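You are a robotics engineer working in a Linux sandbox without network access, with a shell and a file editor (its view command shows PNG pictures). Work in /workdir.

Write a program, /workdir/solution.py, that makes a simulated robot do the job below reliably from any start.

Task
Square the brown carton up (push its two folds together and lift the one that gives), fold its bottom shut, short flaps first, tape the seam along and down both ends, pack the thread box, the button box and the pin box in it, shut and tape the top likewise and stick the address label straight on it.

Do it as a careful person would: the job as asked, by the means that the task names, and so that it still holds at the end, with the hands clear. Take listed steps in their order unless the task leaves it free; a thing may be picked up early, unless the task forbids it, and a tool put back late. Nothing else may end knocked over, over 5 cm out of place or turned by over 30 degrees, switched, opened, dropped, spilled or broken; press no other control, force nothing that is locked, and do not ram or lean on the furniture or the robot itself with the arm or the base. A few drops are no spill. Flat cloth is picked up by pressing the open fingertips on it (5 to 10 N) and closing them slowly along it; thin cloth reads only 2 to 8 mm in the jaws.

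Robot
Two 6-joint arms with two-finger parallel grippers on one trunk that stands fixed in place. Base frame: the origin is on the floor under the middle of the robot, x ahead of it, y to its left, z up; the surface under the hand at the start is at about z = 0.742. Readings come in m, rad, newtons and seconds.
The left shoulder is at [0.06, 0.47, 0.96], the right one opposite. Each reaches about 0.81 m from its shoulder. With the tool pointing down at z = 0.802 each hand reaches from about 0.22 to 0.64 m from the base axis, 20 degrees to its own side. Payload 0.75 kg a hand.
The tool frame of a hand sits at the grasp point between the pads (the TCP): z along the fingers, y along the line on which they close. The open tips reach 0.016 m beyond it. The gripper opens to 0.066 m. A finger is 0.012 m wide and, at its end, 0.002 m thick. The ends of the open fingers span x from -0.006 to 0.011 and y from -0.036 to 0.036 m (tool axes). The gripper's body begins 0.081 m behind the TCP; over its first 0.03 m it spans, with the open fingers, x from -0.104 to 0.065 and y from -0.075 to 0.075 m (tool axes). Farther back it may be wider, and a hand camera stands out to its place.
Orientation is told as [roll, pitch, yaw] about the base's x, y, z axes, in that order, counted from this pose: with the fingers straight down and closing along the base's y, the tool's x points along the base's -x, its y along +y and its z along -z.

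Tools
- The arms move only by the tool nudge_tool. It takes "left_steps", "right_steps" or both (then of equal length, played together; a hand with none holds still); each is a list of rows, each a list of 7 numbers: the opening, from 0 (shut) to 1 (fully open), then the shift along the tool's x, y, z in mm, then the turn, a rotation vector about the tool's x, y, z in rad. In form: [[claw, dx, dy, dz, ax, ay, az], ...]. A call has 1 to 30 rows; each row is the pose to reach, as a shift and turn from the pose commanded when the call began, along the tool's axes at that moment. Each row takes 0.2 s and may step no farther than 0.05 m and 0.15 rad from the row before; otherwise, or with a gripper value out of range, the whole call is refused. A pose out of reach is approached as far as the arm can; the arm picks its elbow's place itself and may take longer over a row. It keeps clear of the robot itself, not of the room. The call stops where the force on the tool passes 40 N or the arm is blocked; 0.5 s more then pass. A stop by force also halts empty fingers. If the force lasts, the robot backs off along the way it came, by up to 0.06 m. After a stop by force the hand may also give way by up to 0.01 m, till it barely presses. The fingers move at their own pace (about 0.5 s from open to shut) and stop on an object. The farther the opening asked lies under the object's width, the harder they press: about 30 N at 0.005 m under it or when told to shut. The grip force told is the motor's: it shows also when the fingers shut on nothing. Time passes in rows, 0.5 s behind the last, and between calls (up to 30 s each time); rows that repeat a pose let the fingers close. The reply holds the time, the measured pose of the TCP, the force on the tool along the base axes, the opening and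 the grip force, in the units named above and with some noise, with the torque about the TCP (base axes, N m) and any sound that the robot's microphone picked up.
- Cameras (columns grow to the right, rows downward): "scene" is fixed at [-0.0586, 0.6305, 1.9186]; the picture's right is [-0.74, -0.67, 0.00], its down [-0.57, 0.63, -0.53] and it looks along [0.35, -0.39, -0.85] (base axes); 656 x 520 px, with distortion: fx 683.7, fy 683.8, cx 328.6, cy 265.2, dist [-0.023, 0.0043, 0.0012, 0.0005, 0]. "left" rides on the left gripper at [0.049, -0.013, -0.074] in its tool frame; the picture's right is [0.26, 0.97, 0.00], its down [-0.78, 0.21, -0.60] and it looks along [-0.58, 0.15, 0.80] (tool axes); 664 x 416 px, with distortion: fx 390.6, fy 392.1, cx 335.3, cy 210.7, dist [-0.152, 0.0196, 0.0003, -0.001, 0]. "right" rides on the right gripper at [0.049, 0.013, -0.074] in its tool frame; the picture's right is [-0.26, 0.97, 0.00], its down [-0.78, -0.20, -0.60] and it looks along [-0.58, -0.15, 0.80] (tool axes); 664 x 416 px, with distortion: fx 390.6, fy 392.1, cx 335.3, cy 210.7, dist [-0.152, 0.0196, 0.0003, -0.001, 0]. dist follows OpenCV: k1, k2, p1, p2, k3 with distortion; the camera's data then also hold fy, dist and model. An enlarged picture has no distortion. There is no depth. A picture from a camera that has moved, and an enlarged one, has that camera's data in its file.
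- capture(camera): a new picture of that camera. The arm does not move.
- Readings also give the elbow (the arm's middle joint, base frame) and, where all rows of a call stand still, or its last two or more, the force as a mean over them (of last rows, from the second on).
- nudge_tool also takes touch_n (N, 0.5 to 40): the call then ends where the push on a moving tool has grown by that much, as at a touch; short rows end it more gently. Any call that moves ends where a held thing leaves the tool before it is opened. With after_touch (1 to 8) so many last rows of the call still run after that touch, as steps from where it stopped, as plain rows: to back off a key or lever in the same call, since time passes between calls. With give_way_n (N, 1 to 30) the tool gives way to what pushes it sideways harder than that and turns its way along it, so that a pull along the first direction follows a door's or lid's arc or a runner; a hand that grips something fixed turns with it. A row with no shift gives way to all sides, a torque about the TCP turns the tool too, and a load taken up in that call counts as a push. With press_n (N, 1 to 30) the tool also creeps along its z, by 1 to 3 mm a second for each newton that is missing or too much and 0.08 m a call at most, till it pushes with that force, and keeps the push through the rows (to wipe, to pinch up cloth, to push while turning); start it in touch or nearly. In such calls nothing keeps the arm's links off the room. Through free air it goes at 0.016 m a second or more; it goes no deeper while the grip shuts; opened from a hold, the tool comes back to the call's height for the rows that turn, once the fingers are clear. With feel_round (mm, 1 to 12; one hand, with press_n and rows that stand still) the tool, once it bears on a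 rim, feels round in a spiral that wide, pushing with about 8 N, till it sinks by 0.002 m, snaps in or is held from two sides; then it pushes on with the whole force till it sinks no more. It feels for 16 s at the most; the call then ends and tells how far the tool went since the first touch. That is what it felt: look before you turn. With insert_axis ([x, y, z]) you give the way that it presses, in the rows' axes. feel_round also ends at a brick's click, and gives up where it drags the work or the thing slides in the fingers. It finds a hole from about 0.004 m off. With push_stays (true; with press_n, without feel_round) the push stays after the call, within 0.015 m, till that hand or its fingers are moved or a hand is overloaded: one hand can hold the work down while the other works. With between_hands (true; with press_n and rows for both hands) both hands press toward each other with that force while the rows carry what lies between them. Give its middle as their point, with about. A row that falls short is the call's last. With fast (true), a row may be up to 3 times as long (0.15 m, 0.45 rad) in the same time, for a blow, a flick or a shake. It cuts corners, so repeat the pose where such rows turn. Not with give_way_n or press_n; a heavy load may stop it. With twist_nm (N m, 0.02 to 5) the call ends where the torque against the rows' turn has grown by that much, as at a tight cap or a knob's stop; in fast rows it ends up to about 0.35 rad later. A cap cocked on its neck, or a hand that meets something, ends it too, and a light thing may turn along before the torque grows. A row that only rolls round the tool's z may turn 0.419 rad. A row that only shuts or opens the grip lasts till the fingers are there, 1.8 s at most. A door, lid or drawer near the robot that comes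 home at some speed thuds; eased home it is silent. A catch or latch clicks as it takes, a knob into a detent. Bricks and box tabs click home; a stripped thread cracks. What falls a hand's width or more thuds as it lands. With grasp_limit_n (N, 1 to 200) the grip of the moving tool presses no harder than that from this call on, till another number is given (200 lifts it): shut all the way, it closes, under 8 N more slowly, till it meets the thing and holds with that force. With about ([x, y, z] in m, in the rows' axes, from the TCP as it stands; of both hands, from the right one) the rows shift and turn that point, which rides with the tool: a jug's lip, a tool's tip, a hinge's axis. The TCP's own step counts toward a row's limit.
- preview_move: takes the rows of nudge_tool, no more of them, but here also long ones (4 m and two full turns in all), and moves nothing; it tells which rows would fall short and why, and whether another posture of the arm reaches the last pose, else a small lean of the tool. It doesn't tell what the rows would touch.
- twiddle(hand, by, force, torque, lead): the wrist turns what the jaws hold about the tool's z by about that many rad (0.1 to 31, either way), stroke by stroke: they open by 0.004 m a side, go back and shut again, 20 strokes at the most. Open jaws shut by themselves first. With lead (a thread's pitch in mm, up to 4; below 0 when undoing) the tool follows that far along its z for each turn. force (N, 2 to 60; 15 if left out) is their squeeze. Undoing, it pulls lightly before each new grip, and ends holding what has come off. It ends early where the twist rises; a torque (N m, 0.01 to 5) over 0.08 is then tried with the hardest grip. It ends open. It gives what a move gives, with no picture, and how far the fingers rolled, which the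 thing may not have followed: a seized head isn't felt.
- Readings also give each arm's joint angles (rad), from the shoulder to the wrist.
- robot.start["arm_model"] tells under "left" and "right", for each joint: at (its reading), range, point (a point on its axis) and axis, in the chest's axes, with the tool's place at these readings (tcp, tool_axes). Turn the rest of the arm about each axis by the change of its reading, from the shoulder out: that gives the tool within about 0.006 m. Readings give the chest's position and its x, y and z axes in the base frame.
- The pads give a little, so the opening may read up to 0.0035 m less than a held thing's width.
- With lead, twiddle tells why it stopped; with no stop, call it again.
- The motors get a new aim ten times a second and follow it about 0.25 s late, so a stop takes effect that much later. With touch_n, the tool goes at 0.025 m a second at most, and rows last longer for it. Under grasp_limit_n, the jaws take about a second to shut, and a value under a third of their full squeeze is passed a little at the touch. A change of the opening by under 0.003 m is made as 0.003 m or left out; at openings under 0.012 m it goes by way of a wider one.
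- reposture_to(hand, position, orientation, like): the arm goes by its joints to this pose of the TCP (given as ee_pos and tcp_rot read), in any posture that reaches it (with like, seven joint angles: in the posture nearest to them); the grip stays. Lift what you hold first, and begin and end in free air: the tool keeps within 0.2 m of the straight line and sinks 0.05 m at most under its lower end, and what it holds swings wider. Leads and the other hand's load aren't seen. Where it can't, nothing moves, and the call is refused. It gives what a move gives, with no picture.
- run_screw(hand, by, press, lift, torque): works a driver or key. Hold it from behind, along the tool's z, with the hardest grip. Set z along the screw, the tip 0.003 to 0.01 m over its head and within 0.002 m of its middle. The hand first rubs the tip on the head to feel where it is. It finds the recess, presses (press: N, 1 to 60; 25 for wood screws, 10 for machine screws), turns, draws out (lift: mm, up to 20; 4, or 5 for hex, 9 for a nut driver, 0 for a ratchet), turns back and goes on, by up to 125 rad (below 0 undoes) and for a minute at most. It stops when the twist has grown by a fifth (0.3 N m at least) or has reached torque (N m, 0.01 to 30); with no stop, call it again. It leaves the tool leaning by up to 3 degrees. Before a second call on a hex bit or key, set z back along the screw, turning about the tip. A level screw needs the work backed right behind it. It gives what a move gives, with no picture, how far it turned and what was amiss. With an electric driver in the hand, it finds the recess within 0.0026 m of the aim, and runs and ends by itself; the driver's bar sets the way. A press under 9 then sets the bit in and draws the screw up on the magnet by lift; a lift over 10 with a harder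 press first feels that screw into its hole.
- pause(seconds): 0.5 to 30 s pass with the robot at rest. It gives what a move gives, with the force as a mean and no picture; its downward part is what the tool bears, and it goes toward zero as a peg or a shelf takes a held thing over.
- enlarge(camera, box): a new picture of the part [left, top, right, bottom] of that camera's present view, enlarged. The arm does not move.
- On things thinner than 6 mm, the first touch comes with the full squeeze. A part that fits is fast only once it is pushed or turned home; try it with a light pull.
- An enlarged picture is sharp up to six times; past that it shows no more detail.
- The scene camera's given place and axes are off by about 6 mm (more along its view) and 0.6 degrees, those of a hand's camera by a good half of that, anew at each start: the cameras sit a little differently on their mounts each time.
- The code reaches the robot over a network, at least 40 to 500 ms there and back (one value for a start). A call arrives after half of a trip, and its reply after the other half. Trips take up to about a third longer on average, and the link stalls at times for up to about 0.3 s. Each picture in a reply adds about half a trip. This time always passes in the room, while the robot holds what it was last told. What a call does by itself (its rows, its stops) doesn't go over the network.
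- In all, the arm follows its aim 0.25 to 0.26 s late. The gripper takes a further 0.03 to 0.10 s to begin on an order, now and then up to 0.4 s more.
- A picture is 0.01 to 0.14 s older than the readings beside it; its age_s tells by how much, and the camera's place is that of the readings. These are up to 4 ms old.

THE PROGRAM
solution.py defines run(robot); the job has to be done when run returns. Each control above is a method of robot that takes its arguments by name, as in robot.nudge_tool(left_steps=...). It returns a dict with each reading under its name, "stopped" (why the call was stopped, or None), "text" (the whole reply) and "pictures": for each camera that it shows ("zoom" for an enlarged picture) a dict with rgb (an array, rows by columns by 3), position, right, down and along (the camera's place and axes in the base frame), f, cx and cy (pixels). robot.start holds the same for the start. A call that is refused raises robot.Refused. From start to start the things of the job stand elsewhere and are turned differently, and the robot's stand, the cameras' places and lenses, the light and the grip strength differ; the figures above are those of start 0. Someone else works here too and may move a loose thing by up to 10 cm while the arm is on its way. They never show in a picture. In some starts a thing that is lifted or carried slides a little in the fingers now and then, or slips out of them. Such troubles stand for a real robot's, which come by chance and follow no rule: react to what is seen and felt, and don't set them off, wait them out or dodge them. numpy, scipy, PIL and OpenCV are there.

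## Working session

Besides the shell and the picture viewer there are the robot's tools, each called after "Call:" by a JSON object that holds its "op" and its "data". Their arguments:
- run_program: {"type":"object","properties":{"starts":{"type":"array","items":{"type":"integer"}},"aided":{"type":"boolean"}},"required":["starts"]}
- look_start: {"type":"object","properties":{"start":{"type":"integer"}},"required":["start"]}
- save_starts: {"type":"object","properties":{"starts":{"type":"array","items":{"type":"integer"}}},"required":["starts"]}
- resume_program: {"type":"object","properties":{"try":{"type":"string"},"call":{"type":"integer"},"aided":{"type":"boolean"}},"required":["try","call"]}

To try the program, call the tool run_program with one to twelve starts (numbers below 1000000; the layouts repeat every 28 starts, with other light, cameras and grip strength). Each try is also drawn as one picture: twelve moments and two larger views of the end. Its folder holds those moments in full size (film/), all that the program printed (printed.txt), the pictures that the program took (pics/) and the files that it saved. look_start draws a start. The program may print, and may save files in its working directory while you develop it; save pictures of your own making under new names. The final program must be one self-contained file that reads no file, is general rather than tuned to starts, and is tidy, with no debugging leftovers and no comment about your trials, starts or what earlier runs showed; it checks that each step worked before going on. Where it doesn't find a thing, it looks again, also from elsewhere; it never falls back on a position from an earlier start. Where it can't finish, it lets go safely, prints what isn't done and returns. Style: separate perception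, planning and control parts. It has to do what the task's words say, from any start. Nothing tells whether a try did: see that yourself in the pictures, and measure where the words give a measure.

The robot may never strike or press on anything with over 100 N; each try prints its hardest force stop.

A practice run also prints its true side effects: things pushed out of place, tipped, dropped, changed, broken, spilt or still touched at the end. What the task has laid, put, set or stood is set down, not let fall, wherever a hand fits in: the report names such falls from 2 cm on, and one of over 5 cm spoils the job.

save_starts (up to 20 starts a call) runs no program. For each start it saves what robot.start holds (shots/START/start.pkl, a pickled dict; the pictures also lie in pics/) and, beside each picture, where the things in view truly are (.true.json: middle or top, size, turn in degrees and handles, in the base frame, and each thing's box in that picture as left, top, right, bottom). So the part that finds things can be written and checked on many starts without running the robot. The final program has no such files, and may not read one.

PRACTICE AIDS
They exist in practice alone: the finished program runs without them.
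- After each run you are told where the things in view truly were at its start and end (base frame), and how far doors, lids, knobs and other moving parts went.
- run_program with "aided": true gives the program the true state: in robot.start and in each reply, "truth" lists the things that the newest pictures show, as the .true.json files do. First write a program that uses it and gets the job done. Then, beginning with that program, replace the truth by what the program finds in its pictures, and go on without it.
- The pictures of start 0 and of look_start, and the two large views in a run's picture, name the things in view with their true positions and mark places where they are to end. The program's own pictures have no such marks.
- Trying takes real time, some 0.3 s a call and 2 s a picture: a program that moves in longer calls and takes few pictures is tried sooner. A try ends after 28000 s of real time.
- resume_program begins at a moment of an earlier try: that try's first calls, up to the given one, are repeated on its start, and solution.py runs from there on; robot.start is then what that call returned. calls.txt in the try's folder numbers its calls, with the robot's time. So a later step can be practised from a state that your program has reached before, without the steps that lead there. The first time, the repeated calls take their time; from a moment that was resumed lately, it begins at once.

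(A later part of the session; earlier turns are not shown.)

```bash
cd /workdir && cat src/35_*.py src/40_*.py src/50_*.py
```

```text
# ======================================================================================
# Perception: the things of the job
# ======================================================================================

TABLE_Z, MAT_Z = 0.74, 0.742
MAT_SHAPE = Shape([slab((-0.145, 0.145), (-0.19, 0.19), (-0.0005, 0), "green")], 0.006)
POSTER_SHAPE = Shape([slab((0, 0.305), (-0.215, 0.215), (-0.003, 0), "white")], 0.01)

LENGTH, WIDTH, HEIGHT, FLAP, CARD = 0.2, 0.14, 0.096, 0.0712, 0.0034
SHORT_FLAP_DROP = 0.004
FRONT, FAR_END, BACK, NEAR_END = range(4)
UPPER, LOWER = 1, 5


def carton_links(joints):
    """Frames of the walls, upper and lower flaps: x along the wall, z out of the carton."""
    side = WIDTH * blend(X, Y, joints[0])
    corners = np.array([ZERO, LENGTH * X, LENGTH * X + side, side]) - LENGTH / 2 * X
    along = unit(np.roll(corners, -1, 0) - corners)
    out = np.cross(along, Z)
    walls = np.stack([along, np.tile(Z, (4, 1)), out], -1)
    middles = (corners + np.roll(corners, -1, 0)) / 2 + CARD / 2 * out
    hinges = (HEIGHT / 2 - SHORT_FLAP_DROP * vec(0, 1, 0, 1))[:, None] * Z
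    upper = walls @ about(0, -np.radians(joints[UPPER:UPPER + 4]))
    lower = walls @ about(2, np.pi) @ about(0, -np.radians(joints[LOWER:LOWER + 4]))
    return np.vstack([walls, upper, lower]), np.vstack([middles, middles + hinges,
                                                        middles - hinges])


def carton_shape():
    card = (-CARD / 2, CARD / 2)
    long_wall = slab((-LENGTH / 2, LENGTH / 2), (-HEIGHT / 2, HEIGHT / 2), card, "card")
    low = HEIGHT / 2 - SHORT_FLAP_DROP
    short_wall = slab((-WIDTH / 2, WIDTH / 2), (-low, low), card, "card")
    long_flap = slab((-LENGTH / 2, LENGTH / 2), (0, FLAP), card, "card")
    short_flap = slab((0.004 - WIDTH / 2, WIDTH / 2 - 0.004), (0, FLAP), card, "card")
    return Shape([long_wall, short_wall] * 2 + [long_flap, short_flap] * 4, 0.01, carton_links)


CARTON_SHAPE = carton_shape()


class Carton(Thing):
    """The carton. Its frame lies on the inside of the front wall: u along it, v into the carton
    and w toward the upper flaps. Its joints are the angle between the walls, then how far each
    upper and each lower flap is folded in."""

    @property
    def u(self):
        return self.R[:, 0]

    @property
    def v(self):
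        return self.R[:, 1]

    @property
    def corner_angle(self):
        return self.joints[0]

    @property
    def centre(self):
        return self.p + WIDTH / 2 * blend(self.u, self.v, self.corner_angle)

    @property
    def top(self):
        return self.centre + HEIGHT / 2 * self.R[:, 2]

    def with_joints(self, first, *angles):
        joints = self.joints.copy()
        joints[first:first + len(angles)] = angles
        return self.at(joints=joints)


def lying_carton(x, y, yaw, corner_angle=2.0):
    R = turn(Z, yaw) @ turn(X, 90)
    return Carton(CARTON_SHAPE, vec(x, y, MAT_Z + CARD), R, [corner_angle] + [0] * 8)


def standing_carton(centre, yaw, upper=(0, 0, 0, 0), lower_shut=False):
    R = turn(Z, yaw)
    height = MAT_Z + HEIGHT / 2 + (CARD / 2 if lower_shut else FLAP)
    p = vec(centre[0], centre[1], height) - WIDTH / 2 * R[:, 1]
    return Carton(CARTON_SHAPE, p, R, [90, *upper] + [90 * lower_shut] * 4)


def box_shape(length, width, height, colour):
    return Shape([slab((-length / 2, length / 2), (-width / 2, width / 2),
                       (-height / 2, height / 2), colour)], 0.005)


BOX_SIZES = {"thread box": vec(0.105, 0.052, 0.034), "button box": vec(0.082, 0.048, 0.032),
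             "pin box": vec(0.072, 0.044, 0.026)}
BOX_SHAPES = {name: box_shape(*size, colour)
              for (name, size), colour in zip(BOX_SIZES.items(), ("green", "purple", "red"))}

# The gun's frame: origin in the middle of the roll, x toward the roller, z along the roll's axis.
ROLLER, ROLLER_RADIUS = vec(0.104, -0.058, 0), 0.0125
HANDLE = vec(-0.131, -0.025, 0)
GUN_Z = TABLE_Z + 0.029
GUN_SHAPE = Shape([
    disc(vec(0, 0), 0.055, (-0.024, 0.024), "tape"),
    disc(vec(0, 0), 0.037, (0.024, 0.025), "blue"),
    slab((-0.191, -0.06), (-0.0355, -0.0145), (-0.0155, 0.0155), "blue"),
    disc(ROLLER[:2], ROLLER_RADIUS, (-0.024, 0.024), "tape", 12),
    Solid(np.array([(0.0485, 0.023), (0.0925, -0.064), (0.0935, -0.0635), (0.0495, 0.0235)]),
          -0.024, 0.024, "tape"),
    Solid(np.array([(0.0945, -0.0335), (0.112, -0.05), (0.113, -0.049), (0.0955, -0.0325)]),
          -0.024, 0.024, "tape"),
    Solid(np.array([(-0.075, -0.04), (0.1, -0.066), (0.115, -0.055), (0.1, -0.03), (0, 0.015),
                    (-0.075, 0.015)]), -0.029, -0.027, ""),
], 0.006)

# The label's frame: x from the end that is free on the feeder to the other end.
LABEL_LENGTH, LABEL_WIDTH, LABEL_Z = 0.1, 0.062, TABLE_Z + 0.0755
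LABEL_SOLID = slab((-LABEL_LENGTH / 2, LABEL_LENGTH / 2), (-LABEL_WIDTH / 2, LABEL_WIDTH / 2),
                   (-0.0003, 0), "white")
FEEDER_SOLID = slab((-0.016, 0.091), (-0.059, 0.059), (TABLE_Z - LABEL_Z, -0.0005), "dark")
LABEL_SHAPE = Shape([LABEL_SOLID], 0.004)
FEEDER_SHAPE = Shape([FEEDER_SOLID, LABEL_SOLID], 0.005)
BARE_FEEDER_SHAPE = Shape([FEEDER_SOLID], 0.005)


class Kind(NamedTuple):
    """A thing that lies loose on the table, and how well its outline must agree with pictures."""
    model: Thing
    radius: float
    period: int
    least: float


CARTON, GUN, FEEDER, LABEL = "carton", "tape gun", "label feeder", "label"
KINDS = {CARTON: Kind(lying_carton(0, 0, 0), 0.22, 360, 0.55),
         GUN: Kind(Thing(GUN_SHAPE, GUN_Z * Z, LEVEL), 0.17, 360, 0.42),
         FEEDER: Kind(Thing(FEEDER_SHAPE, LABEL_Z * Z, LEVEL), 0.11, 360, 0.42),
         **{name: Kind(Thing(BOX_SHAPES[name], (TABLE_Z + size[2] / 2) * Z, LEVEL), 0.07, 180, 0.55)
            for name, size in BOX_SIZES.items()}}
ON_TABLE = (0.02, 0.02, 0, 0, 0, 10)


def held_still(thing, spread):
    return np.r_[spread, np.zeros(6 + len(thing.joints) - len(spread))]


def best_fit(trials, views, others=(), spread=ON_TABLE):
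    """Refines each trial; gives the best and its agreement with the views."""
    fits = [refine(trial, views, held_still(trial, spread), others) for trial in trials]
    best = max(fits, key=lambda fit: score(fit, views, 0.002, others))
    return best, agreement(best, views, others)


def find(kind, views, region, others=()):
    """A thing's best place in a region of the table, and its agreement with the views."""
    trials = sightings(kind.model, views, region, np.arange(0, kind.period, 10), others)
    return best_fit(trials, views, others)


def slit_darkness(carton, views):
    """How much darker the views are where the slits between the flat carton's flaps should be."""
    across = WIDTH - LENGTH / 2 - 0.002 + np.linspace(-0.012, 0.012, 13)
    points = np.array([[carton.point(vec(s, 0.006, sign * w)) for s in across]
                       for sign in (-1, 1) for w in np.linspace(0.06, 0.11, 6)])
    total = 0.0
    for view in views:
        pixels = view.project(points)
        light = view.read(view.light, pixels)[view.clear(pixels).all(1)]
        total += np.clip(light[:, [0, -1]].min(1) - light[:, 3:-3].min(1), 0, 0.4).sum()
    return total


def right_way_round(carton, views):
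    """The flat carton looks the same when turned by half a turn, save for its slits."""
    other = carton.at(carton.p + WIDTH * carton.u, turn(Z, 180) @ carton.R)
    return max((carton, other), key=lambda trial: slit_darkness(trial, views))


def fit_carton(carton, views, others, loose=()):
    """Fits the carton's place, and its joints; those named in loose may be at any angle."""
    spread = np.r_[0.01, 0.01, 0, 0, 0, 5, 4, [5] * 4, [0] * 4]
    carton = refine(carton, views, spread, others, (0.02, 0.012, 0.008))
    for joint in loose:
        angles = np.arange(5, 130, 8) if joint == 0 else np.arange(-16, 105, 8)
        carton = sweep(carton, views, 6 + joint, angles - carton.joints[joint], 0.004, others)
    return refine(carton, views, spread, others, (0.008, 0.005, 0.003, 0.002))


def track_carton(guesses, views, others, loose=()):
    """The carton as the views show it, and its agreement; the first view is the scene's."""
    fits = [fit_carton(guesses[0], views, others, loose)]
    if agreement(fits[0], views, others) < 0.5:
        fits += [fit_carton(trial, views, others, loose) for guess in guesses
                 for trial in silhouette_matches(guess, guess.centre, views[0], "card", range(-50, 51, 10), 0.13)]
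    best = max(fits, key=lambda fit: score(fit, views, 0.003, others))
    return best, agreement(best, views, others)


def find_poster(mat, view):
    """The poster that leans behind the mat, or None."""
    trials = [Thing(POSTER_SHAPE, mat.p + vec(x, y, 0), turn(Z, yaw) @ turn(Y, -60))
              for x in np.arange(0.16, 0.42, 0.02) for y in np.arange(-0.175, 0.18, 0.035)
              for yaw in range(-12, 13, 6)]
    trials.sort(key=lambda trial: -score(trial, [view], 0.012))
    fits = [refine(trial, [view], (0.02, 0.02, 0, 0, 0, 5), reaches=(0.03, 0.02, 0.012, 0.006))
            for trial in trials[:4]]
    best = max(fits, key=lambda fit: score(fit, [view], 0.005))
    return best if evidence(best, [view], 0.006).sum() > 25 else None
# ======================================================================================
# Perception: calibration of the arms and cameras on the cutting mat
# ======================================================================================

def corrected(side, q, offsets, pose):
    """Where a frame on the hand, read as pose at joint angles q, is if they lack the offsets."""
    both = Chain(side, np.array([q, q + offsets]))
    R = both.R[1] @ both.R[0].T
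    return both.p[1] + R @ (pose[0] - both.p[0]), R @ pose[1]


class Shot(NamedTuple):
    """A picture as it came, with the joint readings of its hand and the balls of both arms."""
    camera: str
    picture: dict
    q: np.ndarray
    balls: tuple


class Calibration:
    """The errors of the joint readings and of the cameras' mounts, and the place of the mat."""

    HAND_SPREAD = np.r_[0.003, 0.003, 0.005, [0.005] * 3, 0.008, 0.008, 0.008, 0.03, 0.03, 0.06]
    SPREAD = np.r_[HAND_SPREAD, HAND_SPREAD, 0.006, 0.006, 0.01, [0.01] * 3, 0.03, 0.03, 0.03]
    FIRST = {LEFT: 0, RIGHT: 12, "scene": 24}

    def __init__(self, mat):
        self.rough_mat = mat
        self.errors = np.zeros(len(self.SPREAD))
        self.table_colours = {}

    @property
    def mat(self):
        x, y, yaw = self.errors[30:]
        return self.rough_mat.changed(vec(x, y, 0, 0, 0, np.degrees(yaw)))

    def offsets(self, side):
        return self.errors[self.FIRST[side] + 6:][:6].copy()

    def pose(self, shot):
        position, axes = camera_pose(shot.picture)
        mount = self.errors[self.FIRST[shot.camera]:][:6]
        pose = position + axes @ mount[:3], axes @ rot(mount[3:])
        if shot.camera == "scene":
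            return pose
        return corrected(shot.camera, shot.q, self.offsets(shot.camera), pose)

    def view(self, shot):
        return View(shot.picture, shot.balls, self.table_colours.get(shot.camera), self.pose(shot))

    def fit(self, shots):
        """Fits all errors to the mat's edges in the shots; returns the shots that bear it out."""
        views = [self.view(shot) for shot in shots]
        for camera in self.FIRST:
            colours = [v.table_colour for v, s in zip(views, shots) if s.camera == camera]
            self.table_colours[camera] = np.median(colours, 0)
        views = [self.view(shot) for shot in shots]
        seen = [refine(self.mat, [view], (0.03, 0.03, 0.01, 2, 2, 5),
                       reaches=(0.05, 0.03, 0.015, 0.008, 0.004)) for view in views]
        for reach, slack in ((0.004, 3.0), (0.006, 1.5), (0.003, 0.7)):
            outlines = [Outline(mat, view) for mat, view in zip(seen, views)]
            misses = self._solve(shots, outlines, reach, slack)
            seen = [self.mat] * len(shots)
            for shot, view in zip(shots, views):
                view.position, view.axes = self.pose(shot)
        return [shot for shot, miss in zip(shots, misses) if (np.abs(miss) < 1.2).sum() >= 40]

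    def _solve(self, shots, outlines, reach, slack):
        edges = []
        for outline in outlines:
            found, weight = outline.matches(reach)
            keep = weight > 0.4
            edges.append((outline.index[keep], found[keep], outline.normals[keep]))

        def misses(x):
            self.errors = x * self.SPREAD
            mat = self.mat
            return [dot(outline.view.project(mat.edge_points(index), self.pose(shot)) - found, n)
                    for shot, outline, (index, found, n) in zip(shots, outlines, edges)]

        x = self.errors / self.SPREAD
        for scale in (4 * slack, slack):
            start = np.concatenate(misses(x))
            slopes = np.array([np.concatenate(misses(x + 0.01 * e)) - start
                               for e in np.eye(len(x))]).T / 0.01
            x = x + robust_step(start / scale, slopes / scale, 0.1, x, rounds=25)
        return misses(x)
# ======================================================================================
# Planning: free ways and places to look from
# ======================================================================================

TABLE = Block(vec(0.7, 0, TABLE_Z - 0.2), vec(0.5, 1.2, 0.2))
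STAND = Block(vec(-0.022, 0, 0.633), vec(0.2, 0.7, 0.2))
CLUTTER = Block(vec(0.7, 0, TABLE_Z), vec(0.5, 0.7, 0.08))


def backdrop(x):
    """Where the leaning poster may be as long as it is only known to stand beyond x."""
    axes = turn(Y, 28)
    return Block(vec(x, 0.1, TABLE_Z) + axes @ vec(0.2, 0, 0.15), vec(0.2, 0.33, 0.17), axes)


def poster_block(poster):
    return Block(poster.point(vec(0.145, 0, -0.045)), vec(0.175, 0.235, 0.055), poster.R)


class Obstacles:
    """Blocks, and the balls of the other arm."""

    def __init__(self, blocks, balls=None):
        self.centres, self.halves, self.axes = (np.array(column) for column in zip(*blocks))
        self.balls = balls

    def gap(self, centres, radii):
        """The least distance from each set of balls, of shape (..., balls, 3)."""
        local = centres @ np.hstack(self.axes) - np.einsum("bi,bij->bj", self.centres,
                                                           self.axes).ravel()
        beyond = np.abs(local.reshape(*centres.shape[:-1], -1, 3)) - self.halves
        outside = np.maximum(beyond, 0)
        gaps = (np.sqrt(dot(outside, outside)) + np.minimum(beyond.max(-1), 0)).min(-1)
        gap = (gaps - radii).min(-1)
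        if self.balls is not None:
            gap = np.minimum(gap, gap_between((centres, radii), self.balls))
        return np.nan_to_num(gap, nan=-1.0)


def gap_between(a, b):
    squares = (dot(a[0], a[0])[..., None] + dot(b[0], b[0])[..., None, :]
               - 2 * a[0] @ np.swapaxes(b[0], -1, -2))
    return (np.sqrt(np.maximum(squares, 0)) - a[1][:, None] - b[1]).min((-1, -2))


def blocked_share(eyes, targets, balls):
    """The share of the targets that the balls hide from each eye."""
    rays = targets - eyes[..., None, :]
    centres = balls[0] - eyes[..., None, :]
    along = unit(rays) @ np.swapaxes(centres, -1, -2)
    aside = dot(centres, centres)[..., None, :] - along ** 2
    return ((aside < balls[1] ** 2) & (along > 0) & (along < norm(rays)[..., None])).any(-1).mean(-1)


def around(point, radius):
    return point + radius * np.array([ZERO, X, -X, Y, -Y, 0.6 * Z, 0.5 * (X + Y), 0.5 * (X - Y),
                                      -0.5 * (X + Y), 0.5 * (Y - X)])


def plan_route(hand, goal, obstacles, room=0.025):
    """Goals that take the hand from where it is to the goal, round the obstacles."""
    side, start = hand.side, hand.aimed_q
    end = posture(side, goal.p, goal.R)
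    if joint_room(end) < 0:
        raise Trouble(f"the {side} hand cannot reach {goal.p.round(3)}")
    grip = hand.aim.grip if goal.grip is None else goal.grip

    def gaps(q):
        return obstacles.gap(*Chain(side, q).balls(max(grip, hand.aim.grip), hand.cargo))

    at_start, at_end = gaps(np.array([start, end])) - 0.002

    def free(a, b):
        q = np.linspace(a, b, int(joint_distance(a, b) / 0.012) + 2)
        need = np.minimum(at_start + 0.15 * joint_distance(q, start),
                          at_end + 0.15 * joint_distance(q, end))
        if hand.upright is not None and (Chain(side, q).R @ hand.upright)[:, 2].min() < -0.25:
            return False
        return (gaps(q) >= np.minimum(need, room)).all()

    corners = [start, end] if free(start, end) else search_way(start, end, free)
    if corners is None:
        raise Trouble(f"the {side} hand finds no free way to {goal.p.round(3)}")
    q = np.vstack([np.linspace(a, b, int(max(joint_distance(a, b) / 0.03,
                                             np.abs(a - b).max() / 0.12)) + 2)[1:]
                   for a, b in zip(corners, corners[1:])])
    chain = Chain(side, q)
    return [Goal(p, R, grip, ZERO) for p, R in zip(chain.p, chain.R)]


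def search_way(start, end, free):
    """Grows a tree from either end until they meet, then cuts the corners of the way."""
    random = np.random.default_rng(0)
    low, high = JOINT_LOW + 0.08, JOINT_HIGH - 0.06
    low[2], low[4] = 0.3, 0.2
    trees = [[[start]], [[end]]]
    for attempt in range(2500):
        mine, theirs = trees[attempt % 2], trees[1 - attempt % 2]
        q = start + (end - start) * random.random()
        q = np.clip(q + random.normal(size=6) * (0.06 + attempt / 4000) / JOINT_WEIGHT, low, high)
        branch = mine[joint_distance(np.array([b[-1] for b in mine]), q).argmin()]
        q = branch[-1] + (q - branch[-1]) * min(1, 0.12 / joint_distance(q, branch[-1]))
        if not free(branch[-1], q):
            continue
        mine.append(branch + [q])
        facing = theirs[joint_distance(np.array([b[-1] for b in theirs]), q).argmin()]
        if free(q, facing[-1]):
            way = (mine[-1] + facing[::-1])[::-1 if attempt % 2 else 1]
            break
    else:
        return None
    for attempt in range(40):
        i, j = np.sort(random.integers(0, len(way) - 1, 2))
        a = way[i] + (way[i + 1] - way[i]) * random.random() * (attempt % 2)
        b = way[j + 1] + (way[j] - way[j + 1]) * random.random() * (attempt % 2)
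        if i < j and free(a, b):
            way = way[:i + 1] + [a, b] * (attempt % 2) + way[j + 1:]
    return way


def easy(q):
    """Whether postures are well within the joints' limits and away from a straight wrist."""
    return (joint_room(q) > 0.12) & (q[..., 2] > 0.4) & (q[..., 4] > 0.3)


def camera_postures(hand, targets, directions, distances, obstacles, random):
    """Free postures in which the hand's camera sees a target over the fingertips."""
    x = unit(np.cross(directions, random.normal(size=directions.shape)))
    camera = np.stack([x, np.cross(directions, x), directions], -1) @ turn(X, -5)
    R = camera @ CAMERA_AXES[hand.side].T
    eyes = targets - distances[:, None] * directions
    q = posture(hand.side, eyes - R @ CAMERA_PLACE[hand.side], R)
    usable = np.flatnonzero(easy(q))
    usable = usable[obstacles.gap(*Chain(hand.side, q[usable]).balls(1.0, hand.cargo)) > 0.03]
    if not len(usable):
        raise Trouble(f"the {hand.side} camera has no place to look from")
    return q[usable], eyes[usable], usable


def posture_goal(side, q, grip=None):
    chain = Chain(side, q)
    return Goal(chain.p, chain.R, grip)


def plan_look(hand, targets, direction, distance, obstacles, scene_eye):
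    """A goal from which the hand's camera sees the targets, roughly along a direction."""
    random = np.random.default_rng(0)
    directions = unit(unit(direction) + random.normal(size=(1500, 3)) * 0.3)
    factors = random.uniform(0.8, 1.4, len(directions))
    q, eyes, used = camera_postures(hand, targets.mean(0), directions, distance * factors,
                                    obstacles, random)
    cost = (joint_distance(q, hand.aimed_q) + 1.2 * norm(directions[used] - unit(direction))
            + 0.7 * np.abs(factors[used] - 1) + blocked_share(eyes, targets, obstacles.balls)
            + 0.6 * blocked_share(scene_eye, targets, Chain(hand.side, q).silhouette(1.0)))
    return posture_goal(hand.side, q[cost.argmin()], 1.0 if hand.cargo is None else None)


def plan_rest(hand, targets, obstacles, scene_eye):
    """A goal to the side of the work from which the arm hides little of the targets."""
    sign = 1 if hand.side == LEFT else -1
    poses = [(SHOULDER[hand.side] + out * bearing(sign * angle) + up * Z, aimed(sign * angle, tilt))
             for angle in (0, 15, 30, 45, 60) for out, up, tilt in ((0.24, 0.04, 10), (0.33, 0.1, 30))]
    q = posture(hand.side, *map(np.array, zip(*poses)))
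    chain = Chain(hand.side, q)
    cost = (blocked_share(scene_eye, targets, chain.silhouette(1.0)) + 0.02 * np.abs(q[:, 0])
            + 9 * ~easy(q) + 9 * (obstacles.gap(*chain.balls(1.0, hand.cargo)) < 0.03))
    return posture_goal(hand.side, q[cost.argmin()])


def plan_calibration(hand, mat, obstacles, count, seed):
    """Goals from which the camera sees the mat in postures that tell the arm's errors apart."""
    random = np.random.default_rng(seed)
    directions = unit(random.normal(size=(1200, 3)) * vec(0.45, 0.45, 0) - Z)
    targets = mat.p + random.normal(size=directions.shape) * vec(0.02, 0.03, 0)
    q = camera_postures(hand, targets, directions, random.uniform(0.27, 0.4, len(targets)),
                        obstacles, random)[0]
    chain = Chain(hand.side, q)
    levers = np.stack([chain.torques(mat.p, force) for force in LEVEL], 1)
    turns = np.stack([chain.torques(mat.p + a, b) - chain.torques(mat.p, b)
                      for a, b in ((X, Y), (Y, Z), (Z, X))], 1)
    mount = np.concatenate([chain.R, np.zeros_like(chain.R)], 1)
    shift = np.broadcast_to(np.eye(6)[:, [0, 1, 3]], mount.shape)
    slopes = np.concatenate([np.concatenate([levers, 0.2 * turns], 1), 0.2 * mount, shift], 2)
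    gains = np.swapaxes(slopes, 1, 2) @ slopes
    known, chosen = 1e-3 * np.eye(12), []
    for _ in range(count):
        merit = np.linalg.slogdet(known + gains)[1]
        merit[chosen] = -np.inf
        chosen.append(merit.argmax())
        known = known + gains[chosen[-1]]
    goals, here = [], hand.aimed_q
    while chosen:
        here = q[chosen.pop(joint_distance(q[chosen], here).argmin())]
        goals.append(posture_goal(hand.side, here, 1.0))
    return goals
```

```bash
cd /workdir && cat src/55_*.py src/56_*.py
```

```text
# ======================================================================================
# Planning: the paths of the hands for each step, and the places to work at
# ======================================================================================

def strain(paths, obstacles, cargo=None):
    """0 for paths that are easy and clear when played together, 1 or more if they are not safe."""
    margins, balls = [], []
    for side, path in paths.items():
        q = joint_path(side, np.array([goal.p for goal in path]),
                       np.array([goal.R for goal in path]))
        if np.isnan(q).any():
            return 20.0
        balls.append(Chain(side, q).balls(max(goal.grip for goal in path), cargo))
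        margins += [joint_room(q).min() / 0.15, (q[:, 2].min() - 0.4) / 0.25,
                    (np.abs(q[:, 4]).min() - 0.08) / 0.22, obstacles.gap(*balls[-1]).min() / 0.02]
    if len(balls) == 2:
        margins.append((gap_between(*balls).min() + 0.004) / 0.015)
    return min(20.0, (np.maximum(1 - np.array(margins), 0) ** 2).sum())


def both(pairs):
    """Turns a list of goals for both hands into a path for each hand."""
    return {side: [pair[side] for pair in pairs] for side in SIDES}


def easiest(side, paths, obstacles, cargo=None):
    """The least strained of the paths, which come in order of preference, and its strain."""
    best, least = None, np.inf
    for rank, path in enumerate(paths):
        if 0.02 * rank >= least:
            break
        cost = strain({side: path}, obstacles, cargo) + 0.02 * rank
        if cost < least:
            best, least = path, cost
    return best, least


def footprint(thing, height=0.01):
    """Small balls along the outline of a thing's solids on the table."""
    points = thing.edge_points(slice(None, None, 3))
    points = points[points[:, 2] < TABLE_Z + 0.08]
    return np.c_[points[:, :2], np.full(len(points), TABLE_Z + height)], np.zeros(len(points))


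def glide(a, b, share):
    """The thing a on its way to the place of b, turning about its middle."""
    middle = a.R.T @ (a.edge_points(slice(None)).mean(0) - a.p)
    R = rot(share * rotvec(b.R @ a.R.T)) @ a.R
    return a.at(a.point(middle) + share * (b.point(middle) - a.point(middle)) - R @ middle, R)


# ---- sliding and squaring the flat carton ----

OPENING = ((16, 0, 12, 24), (25, 0, 10, 26), (40, 0, 8, 32), (55, 0, 6, 38), (70, 0, 5, 40))
OVERFOLDING = ((85, 12, 4, 40), (100, 25, 4, 40), (115, 40, 4, 40), (128, 53, 4, 40),
               (138, 63, 4, 40))
LAYING_BACK = ((125, 50, 3, 40), (112, 30, 2, 42), (102, 15, 1, 46), (96, 4, 0, 48), (90, 0, 0, 46))


def at_folds(carton, corner, lift, squeeze, tilt, out=0.0):
    """Both hands' shut tips at the folds, as the carton opens and rolls up by the angle lift."""
    u = carton.u
    pivot = carton.p + LENGTH / 2 * u
    arms = {LEFT: LENGTH * blend(-u, Z, lift) - (0.003 + out) * u - CARD * Z,
            RIGHT: WIDTH * blend(u, Z, corner - lift) + (0.003 + out) * u - 0.002 * Z}
    push = squeeze * unit(arms[RIGHT] - arms[LEFT])
    return {side: tips_at(pivot + arms[side], aimed(heading(sign * u), tilt, -90 * sign), 0.0,
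                          sign * push) for side, sign in zip(SIDES, (1, -1))}


def roof_pinches(carton, side):
    """Ways in which a level hand can take the upper wall of the lying carton by its flap."""
    roof = carton.p + WIDTH * blend(carton.u, carton.v, carton.corner_angle) + CARD / 2 * Z
    sign = 1 if side == LEFT else -1
    for swing, roll in itertools.product((0, 15, 30), (1, -1)):
        inward = blend(-carton.R[:, 2], sign * carton.u, swing)
        goal = tips_at(roof - 0.04 * sign * carton.u + 0.033 * carton.R[:, 2],
                       axes_from(inward, roll * Z), 0.5, ZERO)
        yield [goal.by(-0.11 * inward), goal]


def squaring_paths(carton):
    stages = [(2, 0, 0, 24, 0.012), OPENING[1], OPENING[4], OVERFOLDING[-1], LAYING_BACK[-2]]
    return both([at_folds(carton, *stage) for stage in stages])


def flat_place_cost(carton, fixed, mat):
    cost = strain(squaring_paths(carton), fixed)
    cost += ramp(fixed.gap(*footprint(carton)), 0.025, 0) ** 2
    if cost < 3:
        cost += easiest(LEFT, roof_pinches(carton.with_joints(0, 83), LEFT), fixed)[1]
    folds = np.abs(carton.p + np.outer((-0.11, 0.25), carton.u) - mat.p)
    return cost + 8 * np.maximum(folds[:, 0] - 0.1, 0).sum() + np.maximum(folds[:, 1] - 0.19, 0).sum()


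def plan_flat_place(carton, fixed, mat):
    """A place for the flat carton, not far from where it lies, at which it can be squared up."""
    trials = [lying_carton(x, y, yaw) for x in np.arange(0.36, 0.57, 0.02)
              for y in np.arange(0.04, 0.27, 0.02) for yaw in range(-110, -59, 10)]

    def effort(trial):
        return (0.5 * norm(trial.p - carton.p) + 0.1 * norm(rotvec(trial.R @ carton.R.T))
                + 0.3 * np.abs(trial.u[0]))

    best, least = None, np.inf
    for trial in sorted(trials, key=effort):
        if effort(trial) >= least:
            break
        cost = effort(trial) + flat_place_cost(trial, fixed, mat)
        if cost < least and min(fixed.gap(*footprint(glide(carton, trial, share)))
                                for share in (0.25, 0.5, 0.75)) > 0.004:
            best, least = trial, cost
    if best is None:
        raise Trouble("there is no room to square the carton up")
    return best


def plan_slide(carton, target, obstacles, press):
    """Paths on which both hands press on the flat carton and slide it all or part of the way."""
    spots = [vec(s, 0.008, w) for s in np.linspace(-0.07, 0.21, 8) for w in (0, -0.04, 0.04, -0.085, 0.085)]
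    pairs = sorted(itertools.permutations(range(len(spots)), 2),
                   key=lambda pair: -min(norm(spots[pair[0]] - spots[pair[1]]), 0.25)
                   + abs(spots[pair[0]][2]) + abs(spots[pair[1]][2]))
    for part in (1, 0.6, 0.4, 0.25):
        stages = [glide(carton, target, part * share) for share in np.linspace(0, 1, 5)]
        paths = {}
        for side, (index, spot) in itertools.product(SIDES, enumerate(spots)):
            points = [stage.point(spot) for stage in stages]
            path = [tips_at(point, aimed(heading(point - SHOULDER[side]), 22), 0.0, -press * Z)
                    for point in points]
            if strain({side: path}, obstacles) < 0.3:
                paths[side, index] = path
        for left, right in pairs:
            if (LEFT, left) in paths and (RIGHT, right) in paths and norm(spots[left] - spots[right]) > 0.17:
                pair = {LEFT: paths[LEFT, left], RIGHT: paths[RIGHT, right]}
                if strain(pair, obstacles) < 0.6:
                    return pair
    raise Trouble("the hands cannot get at the flat carton")


def room_needed(carton, target):
    """Balls that cover where the flat carton slides and where the left hand works on it."""
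    path = squaring_paths(target)[LEFT]
    q = joint_path(LEFT, np.array([goal.p for goal in path]), np.array([goal.R for goal in path]))
    centres, radii = Chain(LEFT, q).balls(0.0)
    swept = [footprint(glide(carton, target, share)) for share in np.linspace(0, 1, 9)]
    return (np.vstack([*centres] + [balls[0] for balls in swept]),
            np.concatenate([radii] * len(q) + [balls[1] for balls in swept]))


# ---- the boxes ----

def box_balls(name):
    length, width, height = BOX_SIZES[name]
    return np.array([(x, 0, 0, np.hypot(width, height) / 2)
                     for x in np.linspace(-1, 1, 3) * (length - width) / 2])


def box_grasps(box, size, along, tilts):
    """Paths down to a box from either end, to take it so far along from its middle."""
    for tilt, sign in itertools.product(tilts, (1, -1)):
        ahead = sign * box.R[:, 0]
        point = box.p + along * ahead + (size[2] / 2 - 0.016) * Z
        goal = tips_at(point, within_reach(LEFT, point + 0.06 * Z, aimed(heading(ahead), tilt), reach=0.595), 1.0, ZERO)
        yield [goal.by(0.06 * Z), goal]


def plan_parking(box, hand, keep_clear, obstacles, mat):
    """A path on which the hand sets the box that it holds down out of the way."""
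    trials = [box.at(vec(x, y, box.p[2]), turn(Z, angle) @ box.R)
              for x in np.arange(mat.p[0] - 0.09, 0.62, 0.025)
              for y in np.arange(0.28, mat.p[1] + 0.54, 0.025) for angle in range(-60, 61, 30)]
    trials.sort(key=lambda trial: norm(trial.p - box.p) + 0.1 * np.abs(trial.R[1, 0]))
    for room in (0.04, 0.02):
        for trial in trials:
            if min(Obstacles(trial.blocks()).gap(*keep_clear) + 0.015, obstacles.gap(*footprint(trial))) > room:
                R = trial.R @ hand.held.R.T
                goal = Goal(trial.p - R @ hand.held.p, R, 1.0, ZERO)
                if strain({LEFT: [goal.by(0.05 * Z), goal]}, obstacles) < 0.2:
                    return goal._replace(grip=None)
    raise Trouble("there is no room to set a box aside")
# ---- standing the carton up and turning it ----

def carrying_path(carton, target, grasp):
    """From a grasp on the lying carton to just above where it is to stand."""
    R = target.R @ carton.R.T
    end = Goal(target.centre + R @ (grasp.p - carton.centre), R @ grasp.R, 0.0, ZERO)
    start = grasp.by(0.07 * Z, grip=0.0)
    return [start, between(start, end.by(0.025 * Z), 0.5).by(0.03 * Z), end.by(0.025 * Z),
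            end.by(0.003 * Z)]


def turning_paths(carton, target):
    """Ways in which the left hand can draw the standing carton along by its near flap."""
    for tilt, roll in itertools.product((0, 12, 24), (-90, 90)):
        path = []
        for share in np.linspace(0, 1, 7):
            stage = glide(carton, target, share)
            R = turn(stage.u, -tilt) @ aimed(heading(stage.u), 0, roll)
            path.append(Goal(stage.top - (LENGTH + CARD) / 2 * stage.u + 0.025 * Z, R, 0.7, ZERO))
        yield [path[0].by(0.075 * Z)] + path


# ---- folding flaps: the flap's angle, the fingertip's radius, tilt, opening and force ----

SHORT_FOLD = ((-12, 0.088, 22, 0.7, 0), (-16, 0.055, 22, 0.7, 0), (0, 0.053, 22, 0.7, 0),
              (20, 0.053, 22, 0.7, 3), (45, 0.052, 22, 0.7, 4), (70, 0.05, 22, 0.5, 4),
              (90, 0.046, 22, 0.2, 4), (115, 0.042, 20, 0, 5), (135, 0.04, 15, 0, 5),
              (160, 0.036, 12, 0, 6))
SHORT_RETURN = ((135, 0.04, 15, 0, 3), (110, 0.04, 20, 0, 0), (80, 0.04, 22, 0, 0),
                (45, 0.06, 22, 0, 0), (20, 0.11, 22, 0, 0))
LONG_FOLD = ((-10, 0.095, 30, 0.7, 0), (-16, 0.052, 30, 0.7, 0), (0, 0.05, 30, 0.7, 0),
             (25, 0.05, 30, 0.7, 4), (45, 0.05, 35, 0.5, 5), (70, 0.048, 38, 0.3, 5),
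             (92, 0.045, 38, 0.1, 6))
LONG_RETURN = ((70, 0.048, 38, 0.1, 2), (40, 0.05, 35, 0.1, 0), (10, 0.08, 35, 0.1, 0))


def on_flap(side, hinge, inward, lean, angle, radius, tilt, grip, force):
    """The fingers astride a flap, with the pad of the outer one on it."""
    R = turn(inward, lean) @ aimed(heading(inward), tilt, -90 if side == LEFT else 90)
    pad = vec(0.003, -JAW / 2 * grip * np.sign(R[:, 1] @ inward), TIP)
    normal = blend(inward, -Z, angle)
    point = hinge + radius * blend(Z, inward, angle) - 0.002 * normal
    R = within_reach(side, point, R, pad)
    return Goal(point - R @ pad, R, grip, force * normal)


def folding_paths(carton, short, stages, obstacles):
    """Paths on which both hands fold a pair of flaps together, and their strain."""
    paths = {}
    for side, sign in zip(SIDES, (1, -1)):
        if short:
            inward = sign * carton.u
            hinge = (carton.top - (LENGTH + CARD) / 2 * inward - SHORT_FLAP_DROP * Z
                     + 0.02 * blend(carton.u, carton.v, carton.corner_angle))
            leans = (0, -11, 11) if side == LEFT else (-11, 0, -22)
        else:
            inward = -sign * carton.v
            hinge = carton.top - (WIDTH + CARD) / 2 * inward
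            leans = (-22, -11, -33, 0) if side == LEFT else (0, 11, -11)
        paths[side] = easiest(side, ([on_flap(side, hinge, inward, lean, *stage) for stage in stages]
                                     for lean in leans), obstacles)[0]
    return paths, strain(paths, obstacles)


# ---- taping: the roller's place along and above the seam, the handle's rise, the force ----

GUN_GRASP, GUN_GRASP_TILT, GUN_HANG = vec(-0.089, -0.025, -0.007), 24, 48
GUN_BALLS = np.c_[[ROLLER, vec(0.095, -0.033, 0), vec(0.054, -0.038, 0), ZERO, vec(-0.076, -0.023, 0),
                   vec(-0.166, -0.025, 0)], (0.03, 0.03, 0.035, 0.062, 0.03, 0.022)]
HANGING_GUN = KINDS[GUN].model.at(ZERO).carried((GUN_GRASP, aimed(0, GUN_HANG, 180)), HOME)
TAPE_NEAR = ((0.16, 0.03, 80, 0, 0), (0.14, -0.045, 88, 0, 0), (0.13, -0.05, 88, 0, 0))
TAPE_UP = ((0.118, -0.05, 88, 0, 0), (0.116, -0.05, 88, -7, 0), (0.116, -0.002, 88, -7, 0))
TAPE_OVER = ((0.115, 0.008, 88, -4, 0), (0.112, 0.022, 86, -1, 0))
TAPE_ON = ((0.088, 0.022, 84, 0, 0), (0.085, 0.014, 82, 0, -12), (0.02, 0.014, 80, 0, -12))
TAPE_ALONG = ((-0.085, 0.014, 70, 0, -12), (-0.088, 0.015, 32, 0, -3))
TAPE_DOWN = ((-0.104, 0.013, 30, 0, -6), (-0.111, 0.007, 29, 3, -5), (-0.114, -0.006, 28, 6, -3),
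             (-0.114, -0.02, 28, 7, 0), (-0.114, -0.045, 28, 7, 0))
TAPE_CUT = ((-0.114, -0.045, 54, 6, 0),)
TAPE_AWAY = ((-0.135, -0.045, 58, 0, 0), (-0.135, 0.03, 70, 0, 0), (-0.1, 0.05, 70, 0, 0))


def cargo_of(held, balls):
    return np.c_[held.p + balls[:, :3] @ held.R.T, balls[:, 3]]


def gun_grasps(gun):
    for tilt in (GUN_GRASP_TILT, GUN_GRASP_TILT + 5):
        goal = Goal(gun.point(GUN_GRASP), gun.R @ aimed(0, tilt, 180), 0.6, ZERO)
        yield [goal.by(0.07 * Z), goal]


def taping_path(carton, held, stages):
    """Goals for the hand that holds the gun, which lies as held in its frame."""
    path = []
    for along, above, rise, inward, down in stages:
        ahead = -blend(-carton.u, Z, rise)
        R = np.column_stack([ahead, np.cross(ahead, carton.v), -carton.v]) @ held.R.T
        roller = carton.top + along * carton.u + above * Z
        path.append(Goal(roller - R @ held.point(ROLLER), R, 0.0, inward * carton.u + down * Z))
    return path


def seam_holds(carton):
    """Paths on which the left hand's open fingers come down on both long flaps."""
    for tilt in (45, 52, 38):
        goal = tips_at(carton.top - 0.04 * carton.u + 0.003 * Z, aimed(heading(carton.u), tilt), 1.0, ZERO)
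        yield [goal.by(0.06 * Z), goal]


def side_holds(carton):
    """Paths on which the left hand's shut tips come down on the carton beside the tape."""
    point = carton.top + 0.055 * carton.v + 0.003 * Z
    for swing in (0, 15, 30):
        R = within_reach(LEFT, point + 0.05 * Z, aimed(heading(-carton.v) + swing, 40, -90))
        goal = tips_at(point, R, 0.0, ZERO)
        yield [goal.by(0.05 * Z), goal]


# ---- turning the carton over between two edges ----

DIAGONAL = np.degrees(np.arctan2(WIDTH, LENGTH))
EDGE_GRIPS = {LEFT: (58, 45, -15), RIGHT: (45, 45, 0)}


def at_edge(side, middle, axis_heading, angle, squeeze=0.0, out=0.0):
    """Open jaws round an upright edge of the carton, turned by angle about its diagonal."""
    axis = bearing(axis_heading)
    inward = axis if side == LEFT else -axis
    first, last, swing = EDGE_GRIPS[side]
    level = np.cos(np.radians(angle))
    tilt = 90 - (90 - (first if level > 0 else last)) * level
    R = turn(Z, swing) @ turn(axis, angle) @ aimed(heading(inward), tilt, 180)
    return tips_at(middle - (0.0935 + out) * inward, R, 1.0, squeeze * inward)


def turning_over(carton, target):
    """The middle between the hands, the heading of the diagonal and the angle, step by step."""
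    start, end = carton.centre - 0.011 * Z, target.centre + 0.011 * Z
    first, last = heading(carton.u) - DIAGONAL, heading(target.u) + DIAGONAL
    stages = [(start + height * Z, first, 0) for height in (0, 0.03, 0.06)]
    for share in np.linspace(0, 1, 19)[1:]:
        middle = start + share * (end - start)
        middle[2] = np.interp(share, (0, 0.15, 0.5, 0.75, 1), (
            start[2] + 0.06, MAT_Z + 0.185, MAT_Z + 0.185, MAT_Z + 0.165, end[2] + 0.07))
        stages.append((middle, first + share * (last - first), 180 * share))
    return stages + [(end + height * Z, last, 180) for height in (0.035, 0)]


def edge_paths(stages, squeeze=0.0, out=0.0):
    return {side: [at_edge(side, *stage, squeeze, out) for stage in stages] for side in SIDES}


# ---- packing ----

def in_carton(carton, height, pitch, toward):
    """The left hand in the open carton, swung so that its tips are toward one end (-1 to 1)."""
    R = turn(Z, heading(carton.v)) @ turn(X, -25 * toward) @ aimed(0, pitch)
    p = carton.centre + 0.034 * carton.v + 0.05 * toward * carton.u
    return Goal(vec(p[0], p[1], height), R, 0.9, ZERO)


# ---- the label: the fingertips' place along and above it, and the fingers' slope ----

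LABEL_ASIDE = 0.03
LABEL_LAYING = ((-0.02, 0.09, 35), (-0.018, 0.052, 35), (-0.026, 0.03, 30), (-0.031, 0.012, 25),
                (-0.032, 0.006, 22))


def label_path(carton, stages):
    return [tips_at(carton.top + along * carton.u + LABEL_ASIDE * carton.v + (above + 0.002) * Z,
                    aimed(heading(carton.u), 90 - rise, -90), 0.0, ZERO)
            for along, above, rise in stages]


# ---- the places to work at ----

def standing_cost(carton, fixed, mat):
    """How near a standing carton is to other things and to the edges of the mat and table."""
    points, radii = footprint(carton)
    beyond = np.maximum(np.abs(points - mat.p).max(0)[:2] - vec(0.145, 0.19), 0)
    return (np.maximum(1 - fixed.gap(points, radii) / 0.025, 0) ** 2 + 2 * beyond.sum()
            + (beyond[0] / 0.045) ** 3)


def closing_costs(carton, fixed):
    """The strains of shutting and taping the carton, one by one."""
    stages = TAPE_NEAR[:2] + TAPE_ON[2:] + TAPE_ALONG + TAPE_DOWN[-1:] + TAPE_AWAY[:2]
    yield strain({RIGHT: taping_path(carton, HANGING_GUN, stages)}, fixed,
                 cargo_of(HANGING_GUN, GUN_BALLS))
    yield easiest(LEFT, seam_holds(carton), fixed)[1]
    yield easiest(LEFT, side_holds(carton), fixed)[1]
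    yield folding_paths(carton, True, SHORT_FOLD[::3], fixed)[1]
    yield folding_paths(carton, False, LONG_FOLD[::3], fixed)[1]


def cheapest(trials, first_cost, further_costs):
    """The trial with the least sum of costs, and that sum; hopeless ones are dropped early."""
    best, least = None, np.inf
    for total, trial in sorted(((first_cost(trial), trial) for trial in trials), key=lambda e: e[0]):
        costs = further_costs(trial)
        while total < least:
            cost = next(costs, None)
            if cost is None:
                best, least = trial, total
            else:
                total += cost
    return best, least


def plan_standing_place(fixed, mat, wish, yaws, lower_shut, further_costs):
    """The easiest place for the standing carton near a wished-for x, y and yaw."""
    trials = [standing_carton((x, y), yaw, lower_shut=lower_shut) for x in np.arange(0.38, 0.53, 0.015)
              for y in wish[1] + np.arange(-0.045, 0.11, 0.015) for yaw in yaws]
    return cheapest(trials, lambda trial: standing_cost(trial, fixed, mat) + 0.01 * abs(
        heading(trial.u) - wish[2]) + norm(trial.centre[:2] - wish[:2]), further_costs)


def bottom_costs(carton, fixed):
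    yield strain(edge_paths(turning_over(carton, carton)[:3:2], out=0.02), fixed)
    yield from closing_costs(carton, fixed)


def top_costs(carton, fixed):
    yield strain({RIGHT: label_path(carton, LABEL_LAYING[::4] + ((-0.07, 0.01, 22),))}, fixed)
    yield from closing_costs(carton, fixed)


def packing_costs(carton, fixed):
    yield strain({LEFT: [in_carton(carton, *stage) for stage in (
        (1.01, 31, 0), (0.93, 16, 0), (0.818, 16, 1), (0.818, 16, -1))]}, fixed)


def plan_closing_place(fixed, fixed_without_gun, mat, top):
    costs = top_costs if top else bottom_costs
    return plan_standing_place(fixed, mat, vec(0.425, -0.03, -33), range(-48, -12, 5), top,
                               lambda trial: costs(trial, fixed_without_gun))[0]


def plan_packing_place(fixed, mat, carton):
    """Where to set the carton down when it is turned over."""
    def costs(trial):
        yield from packing_costs(trial, fixed)
        yield strain(edge_paths(turning_over(carton, trial)[::2]), fixed)

    return plan_standing_place(fixed, mat, vec(0.41, 0.05, -105), range(-120, -89, 5), True, costs)[0]
```

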